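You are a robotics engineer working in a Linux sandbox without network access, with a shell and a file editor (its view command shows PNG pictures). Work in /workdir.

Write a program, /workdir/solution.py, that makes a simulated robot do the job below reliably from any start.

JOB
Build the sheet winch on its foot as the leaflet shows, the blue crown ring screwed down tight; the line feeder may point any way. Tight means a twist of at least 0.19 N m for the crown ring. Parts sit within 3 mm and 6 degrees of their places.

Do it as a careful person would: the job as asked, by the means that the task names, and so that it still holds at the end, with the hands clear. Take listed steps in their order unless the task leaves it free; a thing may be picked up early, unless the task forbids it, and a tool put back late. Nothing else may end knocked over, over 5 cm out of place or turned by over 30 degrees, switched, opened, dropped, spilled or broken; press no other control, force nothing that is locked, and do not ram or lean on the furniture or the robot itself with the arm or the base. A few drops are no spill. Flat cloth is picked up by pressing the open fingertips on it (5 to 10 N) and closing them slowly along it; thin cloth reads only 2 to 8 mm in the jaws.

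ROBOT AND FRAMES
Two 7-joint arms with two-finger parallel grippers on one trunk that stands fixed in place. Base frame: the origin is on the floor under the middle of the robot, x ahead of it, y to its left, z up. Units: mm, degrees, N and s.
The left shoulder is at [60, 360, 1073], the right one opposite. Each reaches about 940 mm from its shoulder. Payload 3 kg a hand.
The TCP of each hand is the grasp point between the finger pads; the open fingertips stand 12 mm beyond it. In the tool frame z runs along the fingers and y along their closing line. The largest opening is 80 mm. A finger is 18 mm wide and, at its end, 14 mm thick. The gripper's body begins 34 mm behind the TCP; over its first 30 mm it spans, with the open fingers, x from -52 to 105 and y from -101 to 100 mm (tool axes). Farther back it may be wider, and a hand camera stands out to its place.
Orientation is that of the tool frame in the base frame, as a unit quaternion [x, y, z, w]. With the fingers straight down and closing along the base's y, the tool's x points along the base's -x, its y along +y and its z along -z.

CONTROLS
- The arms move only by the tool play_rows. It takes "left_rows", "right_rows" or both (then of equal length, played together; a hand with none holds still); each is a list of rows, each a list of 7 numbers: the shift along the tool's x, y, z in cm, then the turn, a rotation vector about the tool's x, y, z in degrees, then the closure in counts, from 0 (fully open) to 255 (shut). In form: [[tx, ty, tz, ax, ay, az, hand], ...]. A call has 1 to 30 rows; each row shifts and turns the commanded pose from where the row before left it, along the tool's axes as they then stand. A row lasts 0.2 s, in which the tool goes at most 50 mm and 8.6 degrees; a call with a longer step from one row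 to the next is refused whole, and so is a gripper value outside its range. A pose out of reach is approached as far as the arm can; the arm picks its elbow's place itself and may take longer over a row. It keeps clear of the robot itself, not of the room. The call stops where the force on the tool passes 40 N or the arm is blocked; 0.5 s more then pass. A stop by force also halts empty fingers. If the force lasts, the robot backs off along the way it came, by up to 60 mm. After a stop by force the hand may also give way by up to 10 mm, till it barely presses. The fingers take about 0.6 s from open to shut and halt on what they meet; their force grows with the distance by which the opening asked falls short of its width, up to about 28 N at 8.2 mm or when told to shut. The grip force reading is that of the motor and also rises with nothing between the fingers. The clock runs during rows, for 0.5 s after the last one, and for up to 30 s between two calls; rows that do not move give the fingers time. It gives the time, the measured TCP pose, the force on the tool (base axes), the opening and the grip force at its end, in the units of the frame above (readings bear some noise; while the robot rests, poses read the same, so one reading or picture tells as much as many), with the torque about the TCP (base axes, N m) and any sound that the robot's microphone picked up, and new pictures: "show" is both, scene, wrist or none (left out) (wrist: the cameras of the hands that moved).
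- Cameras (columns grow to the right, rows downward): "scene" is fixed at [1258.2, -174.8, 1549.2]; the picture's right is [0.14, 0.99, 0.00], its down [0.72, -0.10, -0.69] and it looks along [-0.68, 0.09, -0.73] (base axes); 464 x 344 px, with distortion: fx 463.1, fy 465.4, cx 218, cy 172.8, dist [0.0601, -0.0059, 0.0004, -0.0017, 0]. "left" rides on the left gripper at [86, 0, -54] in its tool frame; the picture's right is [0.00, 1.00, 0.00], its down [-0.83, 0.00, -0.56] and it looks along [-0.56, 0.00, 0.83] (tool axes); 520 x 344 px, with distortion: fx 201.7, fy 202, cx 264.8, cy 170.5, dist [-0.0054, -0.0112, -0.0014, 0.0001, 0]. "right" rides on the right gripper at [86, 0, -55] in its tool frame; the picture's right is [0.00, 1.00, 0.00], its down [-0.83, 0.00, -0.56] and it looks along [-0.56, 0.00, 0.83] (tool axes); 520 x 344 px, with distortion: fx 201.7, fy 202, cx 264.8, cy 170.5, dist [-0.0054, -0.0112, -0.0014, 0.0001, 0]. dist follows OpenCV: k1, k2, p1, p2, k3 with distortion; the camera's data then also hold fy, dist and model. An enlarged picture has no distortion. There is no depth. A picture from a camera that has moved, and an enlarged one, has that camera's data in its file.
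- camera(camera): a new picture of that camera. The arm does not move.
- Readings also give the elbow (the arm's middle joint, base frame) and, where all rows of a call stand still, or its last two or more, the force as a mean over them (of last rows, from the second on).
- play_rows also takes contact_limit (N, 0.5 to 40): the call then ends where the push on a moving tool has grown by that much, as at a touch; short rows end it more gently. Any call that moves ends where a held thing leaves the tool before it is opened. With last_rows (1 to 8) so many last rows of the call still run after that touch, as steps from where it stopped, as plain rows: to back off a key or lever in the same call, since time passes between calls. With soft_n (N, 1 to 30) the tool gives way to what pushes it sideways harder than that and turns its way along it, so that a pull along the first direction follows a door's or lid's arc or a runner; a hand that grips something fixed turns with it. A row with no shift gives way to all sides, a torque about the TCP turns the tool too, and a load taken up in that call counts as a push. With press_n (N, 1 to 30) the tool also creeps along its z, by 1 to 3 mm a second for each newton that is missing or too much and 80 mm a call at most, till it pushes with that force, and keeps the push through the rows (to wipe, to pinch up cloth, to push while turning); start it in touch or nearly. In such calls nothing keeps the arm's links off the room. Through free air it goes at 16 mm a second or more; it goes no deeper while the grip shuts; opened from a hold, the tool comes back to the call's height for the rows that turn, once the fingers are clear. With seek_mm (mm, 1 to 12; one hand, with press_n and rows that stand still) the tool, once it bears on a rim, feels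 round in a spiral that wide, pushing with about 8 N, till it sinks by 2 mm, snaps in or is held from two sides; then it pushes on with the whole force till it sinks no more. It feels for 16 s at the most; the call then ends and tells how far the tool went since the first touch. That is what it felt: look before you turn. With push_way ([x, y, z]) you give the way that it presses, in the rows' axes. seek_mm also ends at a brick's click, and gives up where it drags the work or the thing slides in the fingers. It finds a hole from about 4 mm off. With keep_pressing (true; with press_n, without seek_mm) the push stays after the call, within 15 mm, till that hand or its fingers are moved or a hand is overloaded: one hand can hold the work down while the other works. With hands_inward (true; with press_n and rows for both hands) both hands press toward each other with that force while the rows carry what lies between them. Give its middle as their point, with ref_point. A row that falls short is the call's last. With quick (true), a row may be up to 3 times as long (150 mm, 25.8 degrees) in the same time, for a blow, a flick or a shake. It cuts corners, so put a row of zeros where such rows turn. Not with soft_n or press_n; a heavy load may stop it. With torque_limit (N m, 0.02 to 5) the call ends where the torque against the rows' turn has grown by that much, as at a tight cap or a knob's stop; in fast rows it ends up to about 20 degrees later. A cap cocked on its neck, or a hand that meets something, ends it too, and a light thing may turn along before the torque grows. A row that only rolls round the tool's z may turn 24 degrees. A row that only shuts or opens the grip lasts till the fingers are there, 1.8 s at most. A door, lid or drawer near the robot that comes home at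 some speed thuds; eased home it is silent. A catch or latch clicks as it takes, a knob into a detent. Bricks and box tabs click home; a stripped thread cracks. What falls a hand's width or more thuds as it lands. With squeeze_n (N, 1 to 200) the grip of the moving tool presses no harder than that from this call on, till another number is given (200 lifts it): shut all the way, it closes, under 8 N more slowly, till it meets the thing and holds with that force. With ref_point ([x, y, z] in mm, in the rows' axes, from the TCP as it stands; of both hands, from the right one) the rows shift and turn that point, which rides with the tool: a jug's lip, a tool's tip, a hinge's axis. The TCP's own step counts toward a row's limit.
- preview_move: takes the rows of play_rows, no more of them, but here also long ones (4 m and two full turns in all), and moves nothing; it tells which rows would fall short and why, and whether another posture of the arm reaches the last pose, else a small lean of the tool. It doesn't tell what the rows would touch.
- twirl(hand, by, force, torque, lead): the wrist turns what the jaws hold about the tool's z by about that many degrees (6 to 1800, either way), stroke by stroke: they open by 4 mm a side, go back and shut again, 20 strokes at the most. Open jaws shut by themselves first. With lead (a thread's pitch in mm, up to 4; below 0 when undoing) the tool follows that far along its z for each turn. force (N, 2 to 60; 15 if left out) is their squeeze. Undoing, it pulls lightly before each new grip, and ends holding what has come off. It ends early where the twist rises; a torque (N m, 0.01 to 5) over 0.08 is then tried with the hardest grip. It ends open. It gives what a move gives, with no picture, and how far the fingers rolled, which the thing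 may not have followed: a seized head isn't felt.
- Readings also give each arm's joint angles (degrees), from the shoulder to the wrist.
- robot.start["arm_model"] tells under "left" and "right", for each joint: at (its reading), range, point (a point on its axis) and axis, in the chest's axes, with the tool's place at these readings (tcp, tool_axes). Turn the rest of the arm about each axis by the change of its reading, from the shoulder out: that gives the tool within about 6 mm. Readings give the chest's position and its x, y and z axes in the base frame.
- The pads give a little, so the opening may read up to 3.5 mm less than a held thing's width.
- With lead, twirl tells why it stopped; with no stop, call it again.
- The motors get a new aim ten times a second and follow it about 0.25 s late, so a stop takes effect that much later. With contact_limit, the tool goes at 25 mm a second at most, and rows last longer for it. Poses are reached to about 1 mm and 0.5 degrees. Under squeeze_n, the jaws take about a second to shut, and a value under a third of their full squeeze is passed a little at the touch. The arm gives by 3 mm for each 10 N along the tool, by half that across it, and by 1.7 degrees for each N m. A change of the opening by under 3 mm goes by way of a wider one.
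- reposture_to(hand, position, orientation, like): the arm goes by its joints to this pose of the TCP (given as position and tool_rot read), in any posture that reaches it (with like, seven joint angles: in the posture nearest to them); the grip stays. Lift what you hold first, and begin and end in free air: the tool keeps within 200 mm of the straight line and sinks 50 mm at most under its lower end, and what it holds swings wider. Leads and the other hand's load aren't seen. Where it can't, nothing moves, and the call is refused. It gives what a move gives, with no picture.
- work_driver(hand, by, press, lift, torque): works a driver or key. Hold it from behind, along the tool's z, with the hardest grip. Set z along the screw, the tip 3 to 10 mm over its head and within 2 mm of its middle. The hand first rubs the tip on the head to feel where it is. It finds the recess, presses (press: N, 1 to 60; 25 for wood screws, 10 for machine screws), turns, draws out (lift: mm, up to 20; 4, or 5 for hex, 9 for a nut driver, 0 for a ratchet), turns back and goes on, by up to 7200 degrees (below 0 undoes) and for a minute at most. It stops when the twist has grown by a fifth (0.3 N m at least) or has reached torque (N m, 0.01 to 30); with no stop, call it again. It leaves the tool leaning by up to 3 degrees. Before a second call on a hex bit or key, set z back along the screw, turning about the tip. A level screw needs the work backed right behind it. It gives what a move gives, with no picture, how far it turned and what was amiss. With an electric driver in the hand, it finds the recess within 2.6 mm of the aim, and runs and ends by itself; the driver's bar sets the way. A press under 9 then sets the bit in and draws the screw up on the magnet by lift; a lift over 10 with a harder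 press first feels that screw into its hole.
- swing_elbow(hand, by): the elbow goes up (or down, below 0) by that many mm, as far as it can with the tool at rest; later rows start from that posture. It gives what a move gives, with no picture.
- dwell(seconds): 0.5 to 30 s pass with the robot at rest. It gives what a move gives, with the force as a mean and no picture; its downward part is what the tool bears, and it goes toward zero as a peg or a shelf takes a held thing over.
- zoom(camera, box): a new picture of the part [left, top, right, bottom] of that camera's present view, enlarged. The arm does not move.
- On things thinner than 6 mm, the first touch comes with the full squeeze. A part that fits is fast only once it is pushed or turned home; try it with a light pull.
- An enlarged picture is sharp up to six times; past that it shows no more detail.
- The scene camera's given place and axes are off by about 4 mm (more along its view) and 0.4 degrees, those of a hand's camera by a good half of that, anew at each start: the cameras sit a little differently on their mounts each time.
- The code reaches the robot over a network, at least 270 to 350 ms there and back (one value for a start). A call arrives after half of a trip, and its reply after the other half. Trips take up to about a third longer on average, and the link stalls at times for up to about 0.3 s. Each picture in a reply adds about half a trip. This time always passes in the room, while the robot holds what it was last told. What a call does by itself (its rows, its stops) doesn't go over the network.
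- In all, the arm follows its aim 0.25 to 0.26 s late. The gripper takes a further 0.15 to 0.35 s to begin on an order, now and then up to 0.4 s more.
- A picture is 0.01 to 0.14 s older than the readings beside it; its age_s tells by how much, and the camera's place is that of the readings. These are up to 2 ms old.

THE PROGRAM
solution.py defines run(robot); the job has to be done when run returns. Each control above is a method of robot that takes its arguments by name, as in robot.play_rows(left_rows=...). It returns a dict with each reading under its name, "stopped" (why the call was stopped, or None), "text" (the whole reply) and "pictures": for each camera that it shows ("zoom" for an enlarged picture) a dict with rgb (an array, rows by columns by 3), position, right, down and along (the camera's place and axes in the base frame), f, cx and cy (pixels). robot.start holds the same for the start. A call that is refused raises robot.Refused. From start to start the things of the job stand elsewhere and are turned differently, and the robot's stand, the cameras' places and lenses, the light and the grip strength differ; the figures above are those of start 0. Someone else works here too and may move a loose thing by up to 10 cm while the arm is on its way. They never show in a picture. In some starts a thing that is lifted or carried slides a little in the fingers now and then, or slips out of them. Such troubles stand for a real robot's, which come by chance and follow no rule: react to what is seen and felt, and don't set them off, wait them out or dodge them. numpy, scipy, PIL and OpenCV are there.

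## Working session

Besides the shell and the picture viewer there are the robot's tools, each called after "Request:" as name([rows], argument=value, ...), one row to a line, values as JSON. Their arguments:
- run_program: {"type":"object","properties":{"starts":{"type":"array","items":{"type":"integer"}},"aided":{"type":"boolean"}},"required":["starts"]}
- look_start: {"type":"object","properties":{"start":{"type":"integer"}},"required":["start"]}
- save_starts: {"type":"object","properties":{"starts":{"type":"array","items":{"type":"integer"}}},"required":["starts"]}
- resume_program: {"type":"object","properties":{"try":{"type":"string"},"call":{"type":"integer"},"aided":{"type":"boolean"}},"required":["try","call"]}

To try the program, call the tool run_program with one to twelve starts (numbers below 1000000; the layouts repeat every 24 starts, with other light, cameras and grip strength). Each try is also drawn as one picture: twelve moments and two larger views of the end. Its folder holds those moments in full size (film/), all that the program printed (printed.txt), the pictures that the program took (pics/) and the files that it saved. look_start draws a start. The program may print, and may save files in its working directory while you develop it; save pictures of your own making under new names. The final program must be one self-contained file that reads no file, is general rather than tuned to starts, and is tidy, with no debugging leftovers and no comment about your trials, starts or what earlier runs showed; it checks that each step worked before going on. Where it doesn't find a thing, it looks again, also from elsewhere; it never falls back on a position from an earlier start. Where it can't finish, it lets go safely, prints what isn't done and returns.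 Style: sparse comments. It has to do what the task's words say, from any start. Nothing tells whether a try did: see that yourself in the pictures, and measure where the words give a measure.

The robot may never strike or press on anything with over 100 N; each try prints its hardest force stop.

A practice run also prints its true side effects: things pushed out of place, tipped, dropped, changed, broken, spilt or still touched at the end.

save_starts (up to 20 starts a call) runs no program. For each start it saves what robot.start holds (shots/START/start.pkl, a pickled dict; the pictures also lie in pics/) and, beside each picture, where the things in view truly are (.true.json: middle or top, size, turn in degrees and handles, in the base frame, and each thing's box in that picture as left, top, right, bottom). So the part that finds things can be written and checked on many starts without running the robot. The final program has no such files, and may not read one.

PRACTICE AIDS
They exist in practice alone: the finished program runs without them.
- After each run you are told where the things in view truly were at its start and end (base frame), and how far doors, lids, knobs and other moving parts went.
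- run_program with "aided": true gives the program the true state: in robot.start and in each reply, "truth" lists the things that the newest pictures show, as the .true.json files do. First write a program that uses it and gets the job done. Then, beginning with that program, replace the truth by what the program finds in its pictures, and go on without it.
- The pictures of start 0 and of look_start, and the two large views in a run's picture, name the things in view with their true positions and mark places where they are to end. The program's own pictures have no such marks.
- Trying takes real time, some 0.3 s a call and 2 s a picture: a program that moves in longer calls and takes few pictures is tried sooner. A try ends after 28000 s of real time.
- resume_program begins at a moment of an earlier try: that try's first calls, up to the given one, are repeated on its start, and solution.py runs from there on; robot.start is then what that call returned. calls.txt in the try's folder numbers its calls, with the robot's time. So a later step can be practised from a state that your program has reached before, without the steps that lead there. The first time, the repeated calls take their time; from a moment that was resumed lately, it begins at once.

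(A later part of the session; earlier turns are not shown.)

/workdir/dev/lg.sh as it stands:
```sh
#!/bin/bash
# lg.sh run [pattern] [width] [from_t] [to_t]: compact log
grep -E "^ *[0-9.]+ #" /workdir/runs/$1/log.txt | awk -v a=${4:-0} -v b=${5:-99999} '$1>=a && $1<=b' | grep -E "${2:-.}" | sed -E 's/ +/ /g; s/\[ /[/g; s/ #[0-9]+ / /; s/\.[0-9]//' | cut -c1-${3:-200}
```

Request:
run_program(starts=[72,75,77,78,81,82,85,88,89,91,83,86], aided=true)

```text
start 72: the program ran to its end; ended at 837 s after 421 calls; force stops 0; side effects: none; picture: runs/027_start72/film.png
truly, at the start (base frame, mm): gear pin middle [819.0, -148.0, 738.0], turned 82.0 degrees; winch gear middle [428.0, -4.0, 732.0], turned -59.0 degrees; roller cage middle [288.0, 198.0, 736.0], turned 133.0 degrees; gear pin middle [401.0, 102.0, 738.0], turned 89.0 degrees; winch gear middle [322.0, 94.0, 732.0], turned -146.0 degrees; roller cage middle [320.0, -34.0, 736.0], turned -68.0 degrees; thrust ring middle [471.0, 174.0, 729.0], turned -103.0 degrees; bearing spacer middle [406.0, -77.0, 730.0], turned -17.0 degrees; winch drum middle [819.0, 156.0, 765.0], turned -10.0 degrees; tailing jaw middle [816.0, -36.0, 739.0], turned 164.0 degrees; line feeder middle [614.0, -164.0, 730.0], turned -171.0 degrees; drive shaft middle [620.0, -110.0, 799.0], turned 0.0 degrees; crown ring middle [771.0, -125.0, 734.0], turned -4.0 degrees; leaflet middle [528.0, 355.0, 858.0], turned 3.0 degrees; winch parts block middle [610.0, -110.0, 748.0], turned 0.0 degrees
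truly, at the end (base frame, mm): gear pin middle [647.0, 50.0, 750.0], turned -94.0 degrees; winch gear middle [427.0, -5.0, 732.0], turned -58.0 degrees; thrust ring middle [610.0, 50.0, 770.0], turned -104.0 degrees; winch drum middle [611.0, 49.0, 789.0], turned -22.0 degrees; tailing jaw middle [611.0, 50.0, 842.0], turned 164.0 degrees; line feeder middle [598.0, 52.0, 849.0], turned 171.0 degrees; drive shaft middle [610.0, 51.0, 817.0], turned 0.0 degrees; crown ring middle [610.0, 50.0, 875.0], turned -3.0 degrees
MB 262 built 13 tight True t 837.2 ['2:l; the commanded pose is now the measured one']

start 75: the program ran to its end; ended at 807 s after 399 calls; force stops 0; side effects: none; picture: runs/027_start75/film.png
truly, at the start (base frame, mm): gear pin middle [649.0, 140.0, 738.0], turned -52.0 degrees; winch gear middle [340.0, -150.0, 732.0], turned -172.0 degrees; roller cage middle [536.0, 200.0, 736.0], turned 167.0 degrees; gear pin middle [781.0, -131.0, 738.0], turned -35.0 degrees; winch gear middle [424.0, 170.0, 732.0], turned 172.0 degrees; roller cage middle [398.0, -72.0, 736.0], turned 2.0 degrees; thrust ring middle [370.0, 22.0, 729.0], turned -16.0 degrees; bearing spacer middle [463.0, -25.0, 730.0], turned 64.0 degrees; winch drum middle [805.0, 143.0, 765.0], turned -114.0 degrees; tailing jaw middle [804.0, -11.0, 739.0], turned -10.0 degrees; line feeder middle [440.0, 96.0, 730.0], turned -85.0 degrees; drive shaft middle [633.0, -128.0, 799.0], turned 9.0 degrees; crown ring middle [860.0, -132.0, 734.0], turned 110.0 degrees; leaflet middle [620.0, 351.0, 858.0], turned 3.0 degrees; winch parts block middle [623.0, -130.0, 748.0], turned 9.0 degrees
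truly, at the end (base frame, mm): gear pin middle [648.0, 50.0, 751.0], turned -98.0 degrees; winch gear middle [574.0, 50.0, 754.0], turned -40.0 degrees; roller cage middle [610.0, 50.0, 817.0], turned 169.0 degrees; gear pin middle [573.0, 50.0, 750.0], turned 163.0 degrees; winch gear middle [648.0, 50.0, 754.0], turned 169.0 degrees; roller cage middle [611.0, 50.0, 785.0], turned 3.0 degrees; thrust ring middle [610.0, 50.0, 770.0], turned -16.0 degrees; bearing spacer middle [610.0, 50.0, 801.0], turned 66.0 degrees; winch drum middle [611.0, 50.0, 789.0], turned -120.0 degrees; tailing jaw middle [610.0, 50.0, 842.0], turned -10.0 degrees; line feeder middle [612.0, 37.0, 849.0], turned -84.0 degrees; drive shaft middle [610.0, 49.0, 817.0], turned 6.0 degrees; crown ring middle [610.0, 50.0, 875.0], turned 95.0 degrees
MB 241 built 13 tight True t 807.0 []

start 77: the program ran to its end; ended at 928 s after 453 calls; force stops 0; side effects: none; picture: runs/027_start77/film.png
truly, at the start (base frame, mm): gear pin middle [554.0, 244.0, 738.0], turned 143.0 degrees; winch gear middle [852.0, 222.0, 732.0], turned 97.0 degrees; roller cage middle [747.0, 208.0, 736.0], turned 126.0 degrees; gear pin middle [792.0, 139.0, 738.0], turned 135.0 degrees; winch gear middle [560.0, 164.0, 732.0], turned -118.0 degrees; roller cage middle [604.0, 290.0, 736.0], turned 12.0 degrees; thrust ring middle [662.0, 148.0, 729.0], turned -102.0 degrees; bearing spacer middle [856.0, 300.0, 730.0], turned -155.0 degrees; winch drum middle [822.0, -187.0, 765.0], turned -113.0 degrees; tailing jaw middle [668.0, -206.0, 739.0], turned -86.0 degrees; line feeder middle [620.0, -8.0, 740.0], turned 104.0 degrees; drive shaft middle [572.0, -67.0, 799.0],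 turned -92.0 degrees; crown ring middle [530.0, -249.0, 734.0], turned -81.0 degrees; winch parts block middle [573.0, -57.0, 748.0], turned -92.0 degrees; housing nut middle [590.0, -490.0, 739.0], turned -90.0 degrees; pump housing middle [702.0, -385.0, 753.0], turned -90.0 degrees
truly, at the end (base frame, mm): gear pin middle [750.0, -47.0, 751.0], turned -100.0 degrees; winch gear middle [749.0, 27.0, 754.0], turned -53.0 degrees; roller cage middle [750.0, -9.0, 785.0], turned 78.0 degrees; gear pin middle [750.0, 27.0, 750.0], turned 138.0 degrees; winch gear middle [751.0, -46.0, 754.0], turned -168.0 degrees; roller cage middle [750.0, -9.0, 817.0], turned -26.0 degrees; thrust ring middle [750.0, -9.0, 770.0], turned 78.0 degrees; bearing spacer middle [749.0, -10.0, 801.0], turned -149.0 degrees; winch drum middle [750.0, -9.0, 789.0], turned -113.0 degrees; tailing jaw middle [751.0, -10.0, 842.0], turned -80.0 degrees; line feeder middle [762.0, -4.0, 849.0], turned 31.0 degrees; drive shaft middle [751.0, -10.0, 817.0], turned -155.0 degrees; crown ring middle [750.0, -10.0, 875.0], turned -52.0 degrees
MB 241 built 13 tight True t 928.2 []

start 78: the program ran to its end; ended at 957 s after 484 calls; force stops 0; side effects: none; picture: runs/027_start78/film.png
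truly, at the start (base frame, mm): gear pin middle [474.0, 86.0, 738.0], turned 65.0 degrees; winch gear middle [394.0, 23.0, 732.0], turned 53.0 degrees; roller cage middle [497.0, -64.0, 736.0], turned -176.0 degrees; gear pin middle [339.0, 37.0, 738.0], turned 169.0 degrees; winch gear middle [371.0, 104.0, 732.0], turned -60.0 degrees; roller cage middle [387.0, 261.0, 736.0], turned -59.0 degrees; thrust ring middle [536.0, 284.0, 729.0], turned 178.0 degrees; bearing spacer middle [478.0, 135.0, 730.0], turned -104.0 degrees; winch drum middle [812.0, 236.0, 765.0], turned -78.0 degrees; tailing jaw middle [755.0, -9.0, 739.0], turned 21.0 degrees; line feeder middle [545.0, 264.0, 732.0], turned 14.0 degrees; drive shaft middle [571.0, 17.0, 799.0], turned 0.0 degrees; crown ring middle [846.0, -30.0, 734.0], turned -84.0 degrees; leaflet middle [606.0, 439.0, 858.0], turned -4.0 degrees; winch parts block middle [561.0, 17.0, 748.0], turned 0.0 degrees
truly, at the end (base frame, mm): gear pin middle [573.0, 150.0, 750.0], turned 99.0 degrees; winch gear middle [573.0, 150.0, 754.0], turned -33.0 degrees; roller cage middle [610.0, 150.0, 785.0], turned -169.0 degrees; gear pin middle [647.0, 150.0, 750.0], turned -102.0 degrees; winch gear middle [648.0, 150.0, 754.0], turned 18.0 degrees; roller cage middle [610.0, 150.0, 817.0], turned -62.0 degrees; thrust ring middle [610.0, 150.0, 770.0], turned 178.0 degrees; bearing spacer middle [610.0, 150.0, 801.0], turned -99.0 degrees; winch drum middle [610.0, 149.0, 789.0], turned -84.0 degrees; tailing jaw middle [610.0, 150.0, 842.0], turned 14.0 degrees; line feeder middle [616.0, 162.0, 849.0], turned 61.0 degrees; drive shaft middle [610.0, 151.0, 817.0], turned 48.0 degrees; crown ring middle [610.0, 150.0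, 875.0], turned -85.0 degrees
MB 259 built 13 tight True t 956.8 ['10:the line feeder is not where it was']

start 81: the program ran to its end; ended at 975 s after 498 calls; force stops 0; side effects: none; picture: runs/027_start81/film.png
truly, at the start (base frame, mm): gear pin middle [380.0, -33.0, 738.0], turned 159.0 degrees; winch gear middle [448.0, -60.0, 732.0], turned -8.0 degrees; roller cage middle [332.0, 207.0, 736.0], turned 117.0 degrees; gear pin middle [574.0, -54.0, 738.0], turned -62.0 degrees; winch gear middle [616.0, 198.0, 732.0], turned -38.0 degrees; roller cage middle [432.0, -146.0, 736.0], turned -113.0 degrees; thrust ring middle [495.0, 204.0, 729.0], turned 12.0 degrees; bearing spacer middle [487.0, 38.0, 730.0], turned 118.0 degrees; winch drum middle [811.0, 150.0, 765.0], turned -170.0 degrees; tailing jaw middle [860.0, -123.0, 739.0], turned -4.0 degrees; line feeder middle [687.0, -49.0, 747.0], turned -13.0 degrees; drive shaft middle [620.0, -110.0, 799.0], turned 0.0 degrees; crown ring middle [765.0, -164.0, 734.0], turned 78.0 degrees; winch parts block middle [610.0, -110.0, 748.0], turned 0.0 degrees; leaflet middle [550.0, 367.0, 858.0], turned -5.0 degrees
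truly, at the end (base frame, mm): gear pin middle [573.0, 50.0, 750.0], turned -142.0 degrees; winch gear middle [574.0, 50.0, 754.0], turned 115.0 degrees; gear pin middle [647.0, 50.0, 750.0], turned -112.0 degrees; winch gear middle [616.0, 198.0, 732.0], turned -38.0 degrees; roller cage middle [610.0, 51.0, 817.0], turned -107.0 degrees; thrust ring middle [610.0, 51.0, 770.0], turned 12.0 degrees; bearing spacer middle [610.0, 50.0, 801.0], turned 118.0 degrees; winch drum middle [611.0, 51.0, 789.0], turned -31.0 degrees; tailing jaw middle [610.0, 51.0, 842.0], turned -9.0 degrees; line feeder middle [605.0, 38.0, 849.0], turned -115.0 degrees; drive shaft middle [611.0, 50.0, 817.0], turned 0.0 degrees; crown ring middle [610.0, 50.0, 875.0], turned 79.0 degrees
MB 255 built 13 tight True t 975.1 ['0:the line feeder is not where it was set down', '3:ingers met something on their way to the gear']

start 82: the program ran to its end; ended at 1000 s after 512 calls; force stops 0; side effects: none; picture: runs/027_start82/film.png
truly, at the start (base frame, mm): gear pin middle [577.0, -159.0, 738.0], turned -140.0 degrees; winch gear middle [583.0, 164.0, 732.0], turned 86.0 degrees; roller cage middle [775.0, 166.0, 736.0], turned -52.0 degrees; gear pin middle [590.0, 300.0, 738.0], turned 105.0 degrees; winch gear middle [652.0, 247.0, 732.0], turned 41.0 degrees; roller cage middle [779.0, 264.0, 736.0], turned 80.0 degrees; thrust ring middle [873.0, 177.0, 729.0], turned 2.0 degrees; bearing spacer middle [886.0, 103.0, 730.0], turned -55.0 degrees; winch drum middle [822.0, -210.0, 765.0], turned 17.0 degrees; tailing jaw middle [650.0, -177.0, 739.0], turned -93.0 degrees; line feeder middle [572.0, -310.0, 730.0], turned 63.0 degrees; drive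 shaft middle [600.0, -14.0, 799.0], turned -95.0 degrees; crown ring middle [549.0, -246.0, 734.0], turned 103.0 degrees; pump housing middle [702.0, -385.0, 753.0], turned -90.0 degrees; housing nut middle [590.0, -490.0, 739.0], turned -90.0 degrees; winch parts block middle [601.0, -4.0, 748.0], turned -95.0 degrees
truly, at the end (base frame, mm): gear pin middle [750.0, 26.0, 751.0], turned 12.0 degrees; winch gear middle [750.0, -47.0, 754.0], turned -90.0 degrees; roller cage middle [751.0, -10.0, 785.0], turned -94.0 degrees; gear pin middle [750.0, -47.0, 750.0], turned -37.0 degrees; winch gear middle [750.0, 26.0, 754.0], turned -32.0 degrees; roller cage middle [750.0, -9.0, 817.0], turned 45.0 degrees; thrust ring middle [750.0, -10.0, 770.0], turned -15.0 degrees; bearing spacer middle [750.0, -9.0, 801.0], turned -26.0 degrees; winch drum middle [751.0, -9.0, 789.0], turned 15.0 degrees; tailing jaw middle [750.0, -9.0, 842.0], turned -99.0 degrees; line feeder middle [747.0, 3.0, 849.0], turned 103.0 degrees; drive shaft middle [750.0, -10.0, 817.0], turned -101.0 degrees; crown ring middle [750.0, -10.0, 875.0], turned 110.0 degrees
MB 262 built 13 tight True t 999.8 ['4:the thrust ring is not where it was', '5:l; the commanded pose is now the measured one']

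start 85: the program ran to its end; ended at 933 s after 499 calls; force stops 0; side effects: none; picture: runs/027_start85/film.png
truly, at the start (base frame, mm): gear pin middle [317.0, -64.0, 738.0], turned 34.0 degrees; winch gear middle [366.0, 98.0, 732.0], turned -170.0 degrees; roller cage middle [442.0, -4.0, 736.0], turned 6.0 degrees; gear pin middle [471.0, 38.0, 738.0], turned -1.0 degrees; winch gear middle [375.0, -135.0, 732.0], turned 142.0 degrees; roller cage middle [445.0, 90.0, 736.0], turned -50.0 degrees; thrust ring middle [531.0, 194.0, 729.0], turned 145.0 degrees; bearing spacer middle [341.0, 180.0, 730.0], turned 107.0 degrees; winch drum middle [815.0, 118.0, 765.0], turned 105.0 degrees; tailing jaw middle [797.0, -42.0, 739.0], turned -85.0 degrees; line feeder middle [464.0, -104.0, 739.0], turned 159.0 degrees; drive shaft middle [558.0, -116.0, 799.0], turned -17.0 degrees; crown ring middle [881.0, -133.0, 734.0], turned 53.0 degrees; winch parts block middle [549.0, -113.0, 748.0], turned -17.0 degrees; leaflet middle [501.0, 369.0, 858.0], turned -1.0 degrees
truly, at the end (base frame, mm): gear pin middle [648.0, 50.0, 751.0], turned -4.0 degrees; winch gear middle [648.0, 50.0, 754.0], turned -170.0 degrees; roller cage middle [610.0, 49.0, 817.0], turned 9.0 degrees; gear pin middle [572.0, 50.0, 751.0], turned -79.0 degrees; winch gear middle [572.0, 50.0, 754.0], turned -161.0 degrees; roller cage middle [610.0, 49.0, 785.0], turned -55.0 degrees; thrust ring middle [611.0, 50.0, 770.0], turned 150.0 degrees; bearing spacer middle [610.0, 49.0, 801.0], turned 101.0 degrees; winch drum middle [610.0, 49.0, 789.0], turned 102.0 degrees; tailing jaw middle [610.0, 51.0, 842.0], turned -85.0 degrees; line feeder middle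 [598.0, 55.0, 849.0], turned 155.0 degrees; drive shaft middle [611.0, 50.0, 817.0], turned -18.0 degrees; crown ring middle [610.0, 50.0, 875.0], turned 62.0 degrees
MB 264 built 13 tight True t 932.5 ['2:l; the commanded pose is now the measured one', '7:l; the commanded pose is now the measured one']

start 88: the program ran to its end; ended at 755 s after 390 calls; force stops 0; side effects: none; picture: runs/027_start88/film.png
truly, at the start (base frame, mm): gear pin middle [587.0, 218.0, 738.0], turned 96.0 degrees; winch gear middle [461.0, 227.0, 732.0], turned 164.0 degrees; roller cage middle [366.0, 71.0, 736.0], turned -93.0 degrees; gear pin middle [729.0, 33.0, 738.0], turned -171.0 degrees; winch gear middle [466.0, 146.0, 732.0], turned -133.0 degrees; roller cage middle [374.0, -54.0, 736.0], turned -100.0 degrees; thrust ring middle [373.0, 191.0, 729.0], turned -105.0 degrees; bearing spacer middle [631.0, 240.0, 730.0], turned 170.0 degrees; winch drum middle [820.0, 78.0, 765.0], turned 1.0 degrees; tailing jaw middle [875.0, -79.0, 739.0], turned -174.0 degrees; line feeder middle [721.0, -68.0, 739.0], turned 128.0 degrees; drive shaft middle [607.0, -36.0, 799.0], turned 2.0 degrees; crown ring middle [761.0, -47.0, 734.0], turned -154.0 degrees; leaflet middle [658.0, 420.0, 858.0], turned -2.0 degrees; winch parts block middle [597.0, -36.0, 748.0], turned 2.0 degrees
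truly, at the end (base frame, mm): gear pin middle [573.0, 100.0, 750.0], turned 56.0 degrees; winch gear middle [574.0, 101.0, 754.0], turned -64.0 degrees; roller cage middle [610.0, 100.0, 785.0], turned -93.0 degrees; gear pin middle [647.0, 100.0, 750.0], turned 179.0 degrees; winch gear middle [648.0, 100.0, 754.0], turned -179.0 degrees; roller cage middle [610.0, 100.0, 817.0], turned -97.0 degrees; thrust ring middle [610.0, 100.0, 770.0], turned -105.0 degrees; bearing spacer middle [610.0, 100.0, 801.0], turned 170.0 degrees; winch drum middle [609.0, 101.0, 789.0], turned 1.0 degrees; tailing jaw middle [610.0, 101.0, 842.0], turned 178.0 degrees; line feeder middle [602.0, 110.0, 849.0], turned 132.0 degrees; drive shaft middle [611.0, 100.0, 817.0], turned 1.0 degrees; crown ring middle [610.0, 100.0, 875.0], turned -154.0 degrees
MB 238 built 13 tight True t 754.8 []

start 89: the program ran to its end; ended at 926 s after 476 calls; force stops 1, the hardest at 40 N; side effects: none; picture: runs/027_start89/film.png
truly, at the start (base frame, mm): gear pin middle [510.0, 103.0, 738.0], turned 175.0 degrees; winch gear middle [468.0, -44.0, 732.0], turned 178.0 degrees; roller cage middle [369.0, 154.0, 736.0], turned 132.0 degrees; gear pin middle [505.0, 33.0, 738.0], turned -82.0 degrees; winch gear middle [459.0, 34.0, 732.0], turned 167.0 degrees; roller cage middle [345.0, 53.0, 736.0], turned 44.0 degrees; thrust ring middle [607.0, 201.0, 729.0], turned -149.0 degrees; bearing spacer middle [489.0, 211.0, 730.0], turned 36.0 degrees; winch drum middle [809.0, 116.0, 765.0], turned 75.0 degrees; tailing jaw middle [854.0, -38.0, 739.0], turned -106.0 degrees; line feeder middle [603.0, -49.0, 744.0], turned -63.0 degrees; drive shaft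 middle [669.0, -100.0, 799.0], turned 12.0 degrees; crown ring middle [873.0, -135.0, 734.0], turned 144.0 degrees; leaflet middle [596.0, 367.0, 858.0], turned 1.0 degrees; winch parts block middle [659.0, -102.0, 748.0], turned 12.0 degrees
truly, at the end (base frame, mm): gear pin middle [648.0, 50.0, 751.0], turned -58.0 degrees; winch gear middle [648.0, 50.0, 754.0], turned -95.0 degrees; gear pin middle [573.0, 50.0, 750.0], turned -30.0 degrees; winch gear middle [573.0, 50.0, 754.0], turned 70.0 degrees; thrust ring middle [610.0, 50.0, 770.0], turned -157.0 degrees; bearing spacer middle [610.0, 51.0, 801.0], turned 38.0 degrees; winch drum middle [609.0, 51.0, 789.0], turned -9.0 degrees; tailing jaw middle [610.0, 50.0, 842.0], turned -106.0 degrees; line feeder middle [599.0, 42.0, 849.0], turned -144.0 degrees; drive shaft middle [611.0, 50.0, 817.0], turned 13.0 degrees; crown ring middle [610.0, 50.0, 875.0], turned 98.0 degrees
MB 255 built 13 tight True t 926.0 ['5:l; the commanded pose is now the measured one']

start 91: the program ran to its end; ended at 812 s after 412 calls; force stops 0; side effects: none; picture: runs/027_start91/film.png
truly, at the start (base frame, mm): gear pin middle [326.0, 54.0, 738.0], turned 133.0 degrees; winch gear middle [390.0, 187.0, 732.0], turned 125.0 degrees; roller cage middle [627.0, 299.0, 736.0], turned 102.0 degrees; gear pin middle [317.0, 168.0, 738.0], turned 77.0 degrees; winch gear middle [441.0, 301.0, 732.0], turned -112.0 degrees; roller cage middle [411.0, 77.0, 736.0], turned -116.0 degrees; thrust ring middle [541.0, 318.0, 729.0], turned -157.0 degrees; bearing spacer middle [350.0, -63.0, 730.0], turned 61.0 degrees; winch drum middle [826.0, 237.0, 765.0], turned -69.0 degrees; tailing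 jaw middle [792.0, 81.0, 739.0], turned 23.0 degrees; line feeder middle [658.0, 139.0, 747.0], turned -64.0 degrees; drive shaft middle [542.0, 0.0, 799.0], turned 0.0 degrees; crown ring middle [823.0, -19.0, 734.0], turned 157.0 degrees; leaflet middle [574.0, 482.0, 858.0], turned 0.0 degrees; winch parts block middle [532.0, 0.0, 748.0], turned 0.0 degrees
truly, at the end (base frame, mm): gear pin middle [647.0, 150.0, 750.0], turned 174.0 degrees; winch gear middle [574.0, 150.0, 754.0], turned -100.0 degrees; roller cage middle [610.0, 150.0, 785.0], turned 108.0 degrees; gear pin middle [573.0, 150.0, 750.0], turned 18.0 degrees; winch gear middle [648.0, 149.0, 754.0], turned -147.0 degrees; roller cage middle [610.0, 151.0, 817.0], turned -129.0 degrees; thrust ring middle [610.0, 150.0, 770.0], turned -176.0 degrees; bearing spacer middle [611.0, 150.0, 801.0], turned 66.0 degrees; winch drum middle [611.0, 151.0, 789.0], turned 32.0 degrees; tailing jaw middle [610.0, 150.0, 842.0], turned 18.0 degrees; line feeder middle [598.0, 147.0, 849.0], turned -168.0 degrees; drive shaft middle [610.0, 150.0, 817.0], turned -12.0 degrees; crown ring middle [610.0, 150.0, 875.0], turned 157.0 degrees
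MB 237 built 13 tight True t 811.4 []

start 83: the program ran to its end; ended at 800 s after 396 calls; force stops 0; side effects: none; picture: runs/027_start83/film.png
truly, at the start (base frame, mm): gear pin middle [444.0, -140.0, 738.0], turned 152.0 degrees; winch gear middle [361.0, -175.0, 732.0], turned 135.0 degrees; roller cage middle [429.0, 284.0, 736.0], turned 115.0 degrees; gear pin middle [586.0, -63.0, 738.0], turned 101.0 degrees; winch gear middle [366.0, -103.0, 732.0], turned 0.0 degrees; roller cage middle [331.0, 56.0, 736.0], turned -83.0 degrees; thrust ring middle [417.0, 164.0, 729.0], turned -158.0 degrees; bearing spacer middle [517.0, 167.0, 730.0], turned -159.0 degrees; winch drum middle [835.0, 73.0, 765.0], turned -6.0 degrees; tailing jaw middle [435.0, 13.0, 739.0], turned -115.0 degrees; line feeder middle [473.0, 141.0, 730.0], turned -53.0 degrees; drive shaft middle [625.0, -137.0, 799.0], turned -4.0 degrees; crown ring middle [813.0, -124.0, 734.0], turned 47.0 degrees; leaflet middle [695.0, 318.0, 858.0], turned -2.0 degrees; winch parts block middle [615.0, -136.0, 748.0], turned -4.0 degrees
truly, at the end (base frame, mm): gear pin middle [573.0, 50.0, 750.0], turned -151.0 degrees; winch gear middle [574.0, 50.0, 754.0], turned 38.0 degrees; roller cage middle [611.0, 50.0, 817.0], turned 116.0 degrees; gear pin middle [647.0, 49.0, 751.0], turned -146.0 degrees; winch gear middle [647.0, 49.0, 754.0], turned 93.0 degrees; roller cage middle [611.0, 50.0, 785.0], turned -83.0 degrees; thrust ring middle [610.0, 50.0, 770.0], turned -158.0 degrees; bearing spacer middle [610.0, 50.0, 801.0], turned -159.0 degrees; winch drum middle [611.0, 51.0, 789.0], turned 0.0 degrees; tailing jaw middle [610.0, 50.0, 842.0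], turned -115.0 degrees; line feeder middle [619.0, 40.0, 849.0], turned -47.0 degrees; drive shaft middle [609.0, 50.0, 817.0], turned -9.0 degrees; crown ring middle [610.0, 50.0, 875.0], turned 41.0 degrees
MB 241 built 13 tight True t 799.9 []

start 86: the program ran to its end; ended at 992 s after 521 calls; force stops 0; side effects: none; picture: runs/027_start86/film.png
truly, at the start (base frame, mm): gear pin middle [614.0, -116.0, 738.0], turned -8.0 degrees; winch gear middle [448.0, -58.0, 732.0], turned -123.0 degrees; roller cage middle [511.0, 160.0, 736.0], turned 84.0 degrees; gear pin middle [613.0, 264.0, 738.0], turned -165.0 degrees; winch gear middle [361.0, -86.0, 732.0], turned -176.0 degrees; roller cage middle [435.0, 244.0, 736.0], turned 112.0 degrees; thrust ring middle [438.0, 24.0, 729.0], turned -40.0 degrees; bearing spacer middle [565.0, 234.0, 730.0], turned 81.0 degrees; winch drum middle [883.0, 182.0, 765.0], turned -84.0 degrees; tailing jaw middle [841.0, 24.0, 739.0], turned 160.0 degrees; line feeder middle [727.0, 247.0, 730.0], turned -5.0 degrees; drive shaft middle [647.0, -45.0, 799.0], turned -6.0 degrees; crown ring middle [814.0, -69.0, 734.0], turned -171.0 degrees; leaflet middle [668.0, 420.0, 858.0], turned -3.0 degrees
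truly, at the end (base frame, mm): gear pin middle [623.0, 99.0, 751.0], turned 35.0 degrees; winch gear middle [623.0, 99.0, 754.0], turned 150.0 degrees; roller cage middle [659.0, 100.0, 817.0], turned 88.0 degrees; winch gear middle [696.0, 101.0, 754.0], turned -52.0 degrees; roller cage middle [660.0, 100.0, 785.0], turned 112.0 degrees; thrust ring middle [660.0, 100.0, 770.0], turned -46.0 degrees; bearing spacer middle [660.0, 100.0, 801.0], turned 81.0 degrees; winch drum middle [660.0, 100.0, 789.0], turned -66.0 degrees; tailing jaw middle [660.0, 99.0, 842.0], turned 160.0 degrees; line feeder middle [672.0, 100.0, 849.0], turned -2.0 degrees; drive shaft middle [660.0, 101.0, 817.0], turned -53.0 degrees; crown ring middle [660.0, 100.0, 875.0], turned 179.0 degrees
MB 254 built 13 tight True t 991.6 ['0:the gear pin slipped out', '3:l; the commanded pose is now the measured one', '5:l; the commanded pose is now the measured one']
```

```bash
cd /workdir; bash dev/lg.sh 027_start72 "take|!!|seated|count_in|~ ov|study" 150 190 300 | head -24; echo; bash dev/lg.sh 027_start81 "take|!!|seated|count_in|~ ov|study|STOP" 150 | grep -B8 -A8 "way to the gear"; echo; grep -B7 -A3 "passed its limit" runs/027_start89/log.txt | sed 's/  */ /g' | cut -c1-250 | head -30
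```

```text
 191 > seated gear pin@[647.7 49.6 737. ] tilt0 m0.00 
 197 ~ ov011 gear pin@[647.6 49.7 737.5] tilt0 m0.81 moved [-0.1 0.1 0.5]
 197 < seated True cpu0
 197 > count_in gear pin@[647.7 49.6 737. ] tilt0 m0.00 
 197 > take gear@[428.1 -3.7 725. ] tilt0 m0.62, pick(left w37 play10 [434.2 -3.7 741.9][0. 0. 20.] c2) 
 209 ~ ov012 gear@[427.8 -3.3 725. ] tilt0 m0.55 moved [-0.2 0.4 0. ]
 219 !! hover Trouble('the left arm stopped: stopped in row 2 (left hand): the held thing left the tool; the commanded pose is now the measured one') 
 220 > seated gear@[573. 50.6 747. ] tilt0 m0.00 {'match': 0.4}
 226 ~ ov013 gear@[573.3 50.4 748.8] tilt0 m0.39 moved [0.3 -0.2 1.8]
 233 ~ ov014 gear@[572.6 50.8 748.4] tilt0 m0.44 moved [-0.4 0.2 1.4]
 233 < seated True cpu0
 233 > count_in gear@[573. 50.6 747. ] tilt0 m0.00 
 269 > take gear@[322.7 94.3 725. ] tilt0 m0.57, pick(left w37 play10 [328.9 94.3 741.9][0. 0. 20.] c2) 
 284 ~ ov015 gear@[322.6 94.6 725. ] tilt0 m0.54 moved [-0.1 0.2 0. ]

 365 · play_ r {'contact_limit': 8} p [569.2, 56.2, 763.2] F [-0.4, 0.3, 0.4] o 36.6 STOP stopped in row 6 (right hand): the force stopped in row 6 (r
 368 > seated gear@[573.6 51.8 747. ] tilt0 m0.00 
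 374 ~ ov036 gear@[573.7 51.5 746.2] tilt0 m0.42 moved [0.1 -0.3 -0.8]
 374 < seated True cpu0
 374 > count_in gear@[573.6 51.8 747. ] tilt0 m0.00 
 374 > take gear@[616.1 199.4 725. ] tilt0 m0.78, pick(left w37 play10 [622.2 199.4 741.9][0. 0. 20.] c2) 
 387 ~ ov037 gear@[615.8 198.6 725. ] tilt0 m0.60 moved [-0.2 -0.8 0. ]
 390 · play_ l {'contact_limit': 6} p [622.3, 198.3, 758.3] F [0.7, -1.2, 0.5] o 47.1 STOP stopped in row 5 (left hand): the force stopped in row 5 (l
 390 !! take Trouble('the fingers met something on their way to the gear') truth: feed[416, 21, 742] t90
 391 > seated gear@[646.3 50.9 747. ] tilt0 m0.00 {'match': 0.4}
 397 ~ ov038 gear@[646.8 50.9 748.5] tilt0 m0.42 moved [0.5 -0. 1.5]
 397 < seated True cpu0
 397 > count_in gear@[646.3 50.9 747. ] tilt0 m0.00 
 448 > take thrust ring@[494.5 204.8 725. ] tilt0 m0.75, pick(right w50 play10 [493.3 204.5 740.4][-168. 0. 10.] c1) 
 459 ~ ov040 thrust ring@[495.2 204.8 725. ] tilt0 m0.78 moved [0.7 0.1 0. ]
 472 ~ ov041 thrust ring@[610.4 51.6 890.6] tilt1 m0.57 moved [-0.7 0. -0.4]
 472 ~ ov042 thrust ring@[610.3 51.6 890.5] tilt1 m0.57 moved [-0.7 0. -0.5]

 779.6 #445 ~ ov072 crown ring@[610.2 51.8 891.4] tilt1 m0.61 moved [ 0.3 0.1 -0.1]
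 779.6 #445 ~ ov073 crown ring@[610.2 51.7 891.4] tilt1 m0.62 moved [ 0.3 -0. -0.1]
 779.6 #445 < look_in_hand 0.56 cpu0
 779.6 #445 < hover ([609.6 51.3 870. ][-180. 0. -180.], 0.00) cpu0
 779.6 #445 > lower right, [609.6 51.3 870. ][-180. 0. -180.], 3.20, 0.00 
 781.4 #446 creep to [607. 51. 899.8] err [-0.2 -1.5 1.1] [-0. -0.1 -0.3] lag [-0.1 -1. 1.1] F [-0.7 -0.1 -0.7]
 782.7 #447 creep to [607. 51. 893.8] err [-0.3 -0. 0.5] [-0. -0.1 0.2] lag [-0.4 -1.1 1.5] F [-0.7 0.6 -0.1]
 784.0 #448 · play_ r {'contact_limit': 8} p [607.5, 50.2, 888.3] F [-0.2, 1.0, -1.0] o 46.5 STOP stopped in row 3 (right hand): the force stops so far: 1, the hardest at 40 N | stopped in row 3 (right hand): the force on the tool passed its limit at
 784.0 #448 creep to [607. 51. 882.6] err [-0.2 -0. 5.5] [-0.4 0.1 0. ] lag [0. 0. 0.] F [-0.2 1. -1. ]
 784.0 #448 < lower True cpu0
 785.4 #449 fingers 56.5 -> 56.4 [607. 51.2 888.6][-180. 0. 25.] F [-0. -0.1 -0.5]
```

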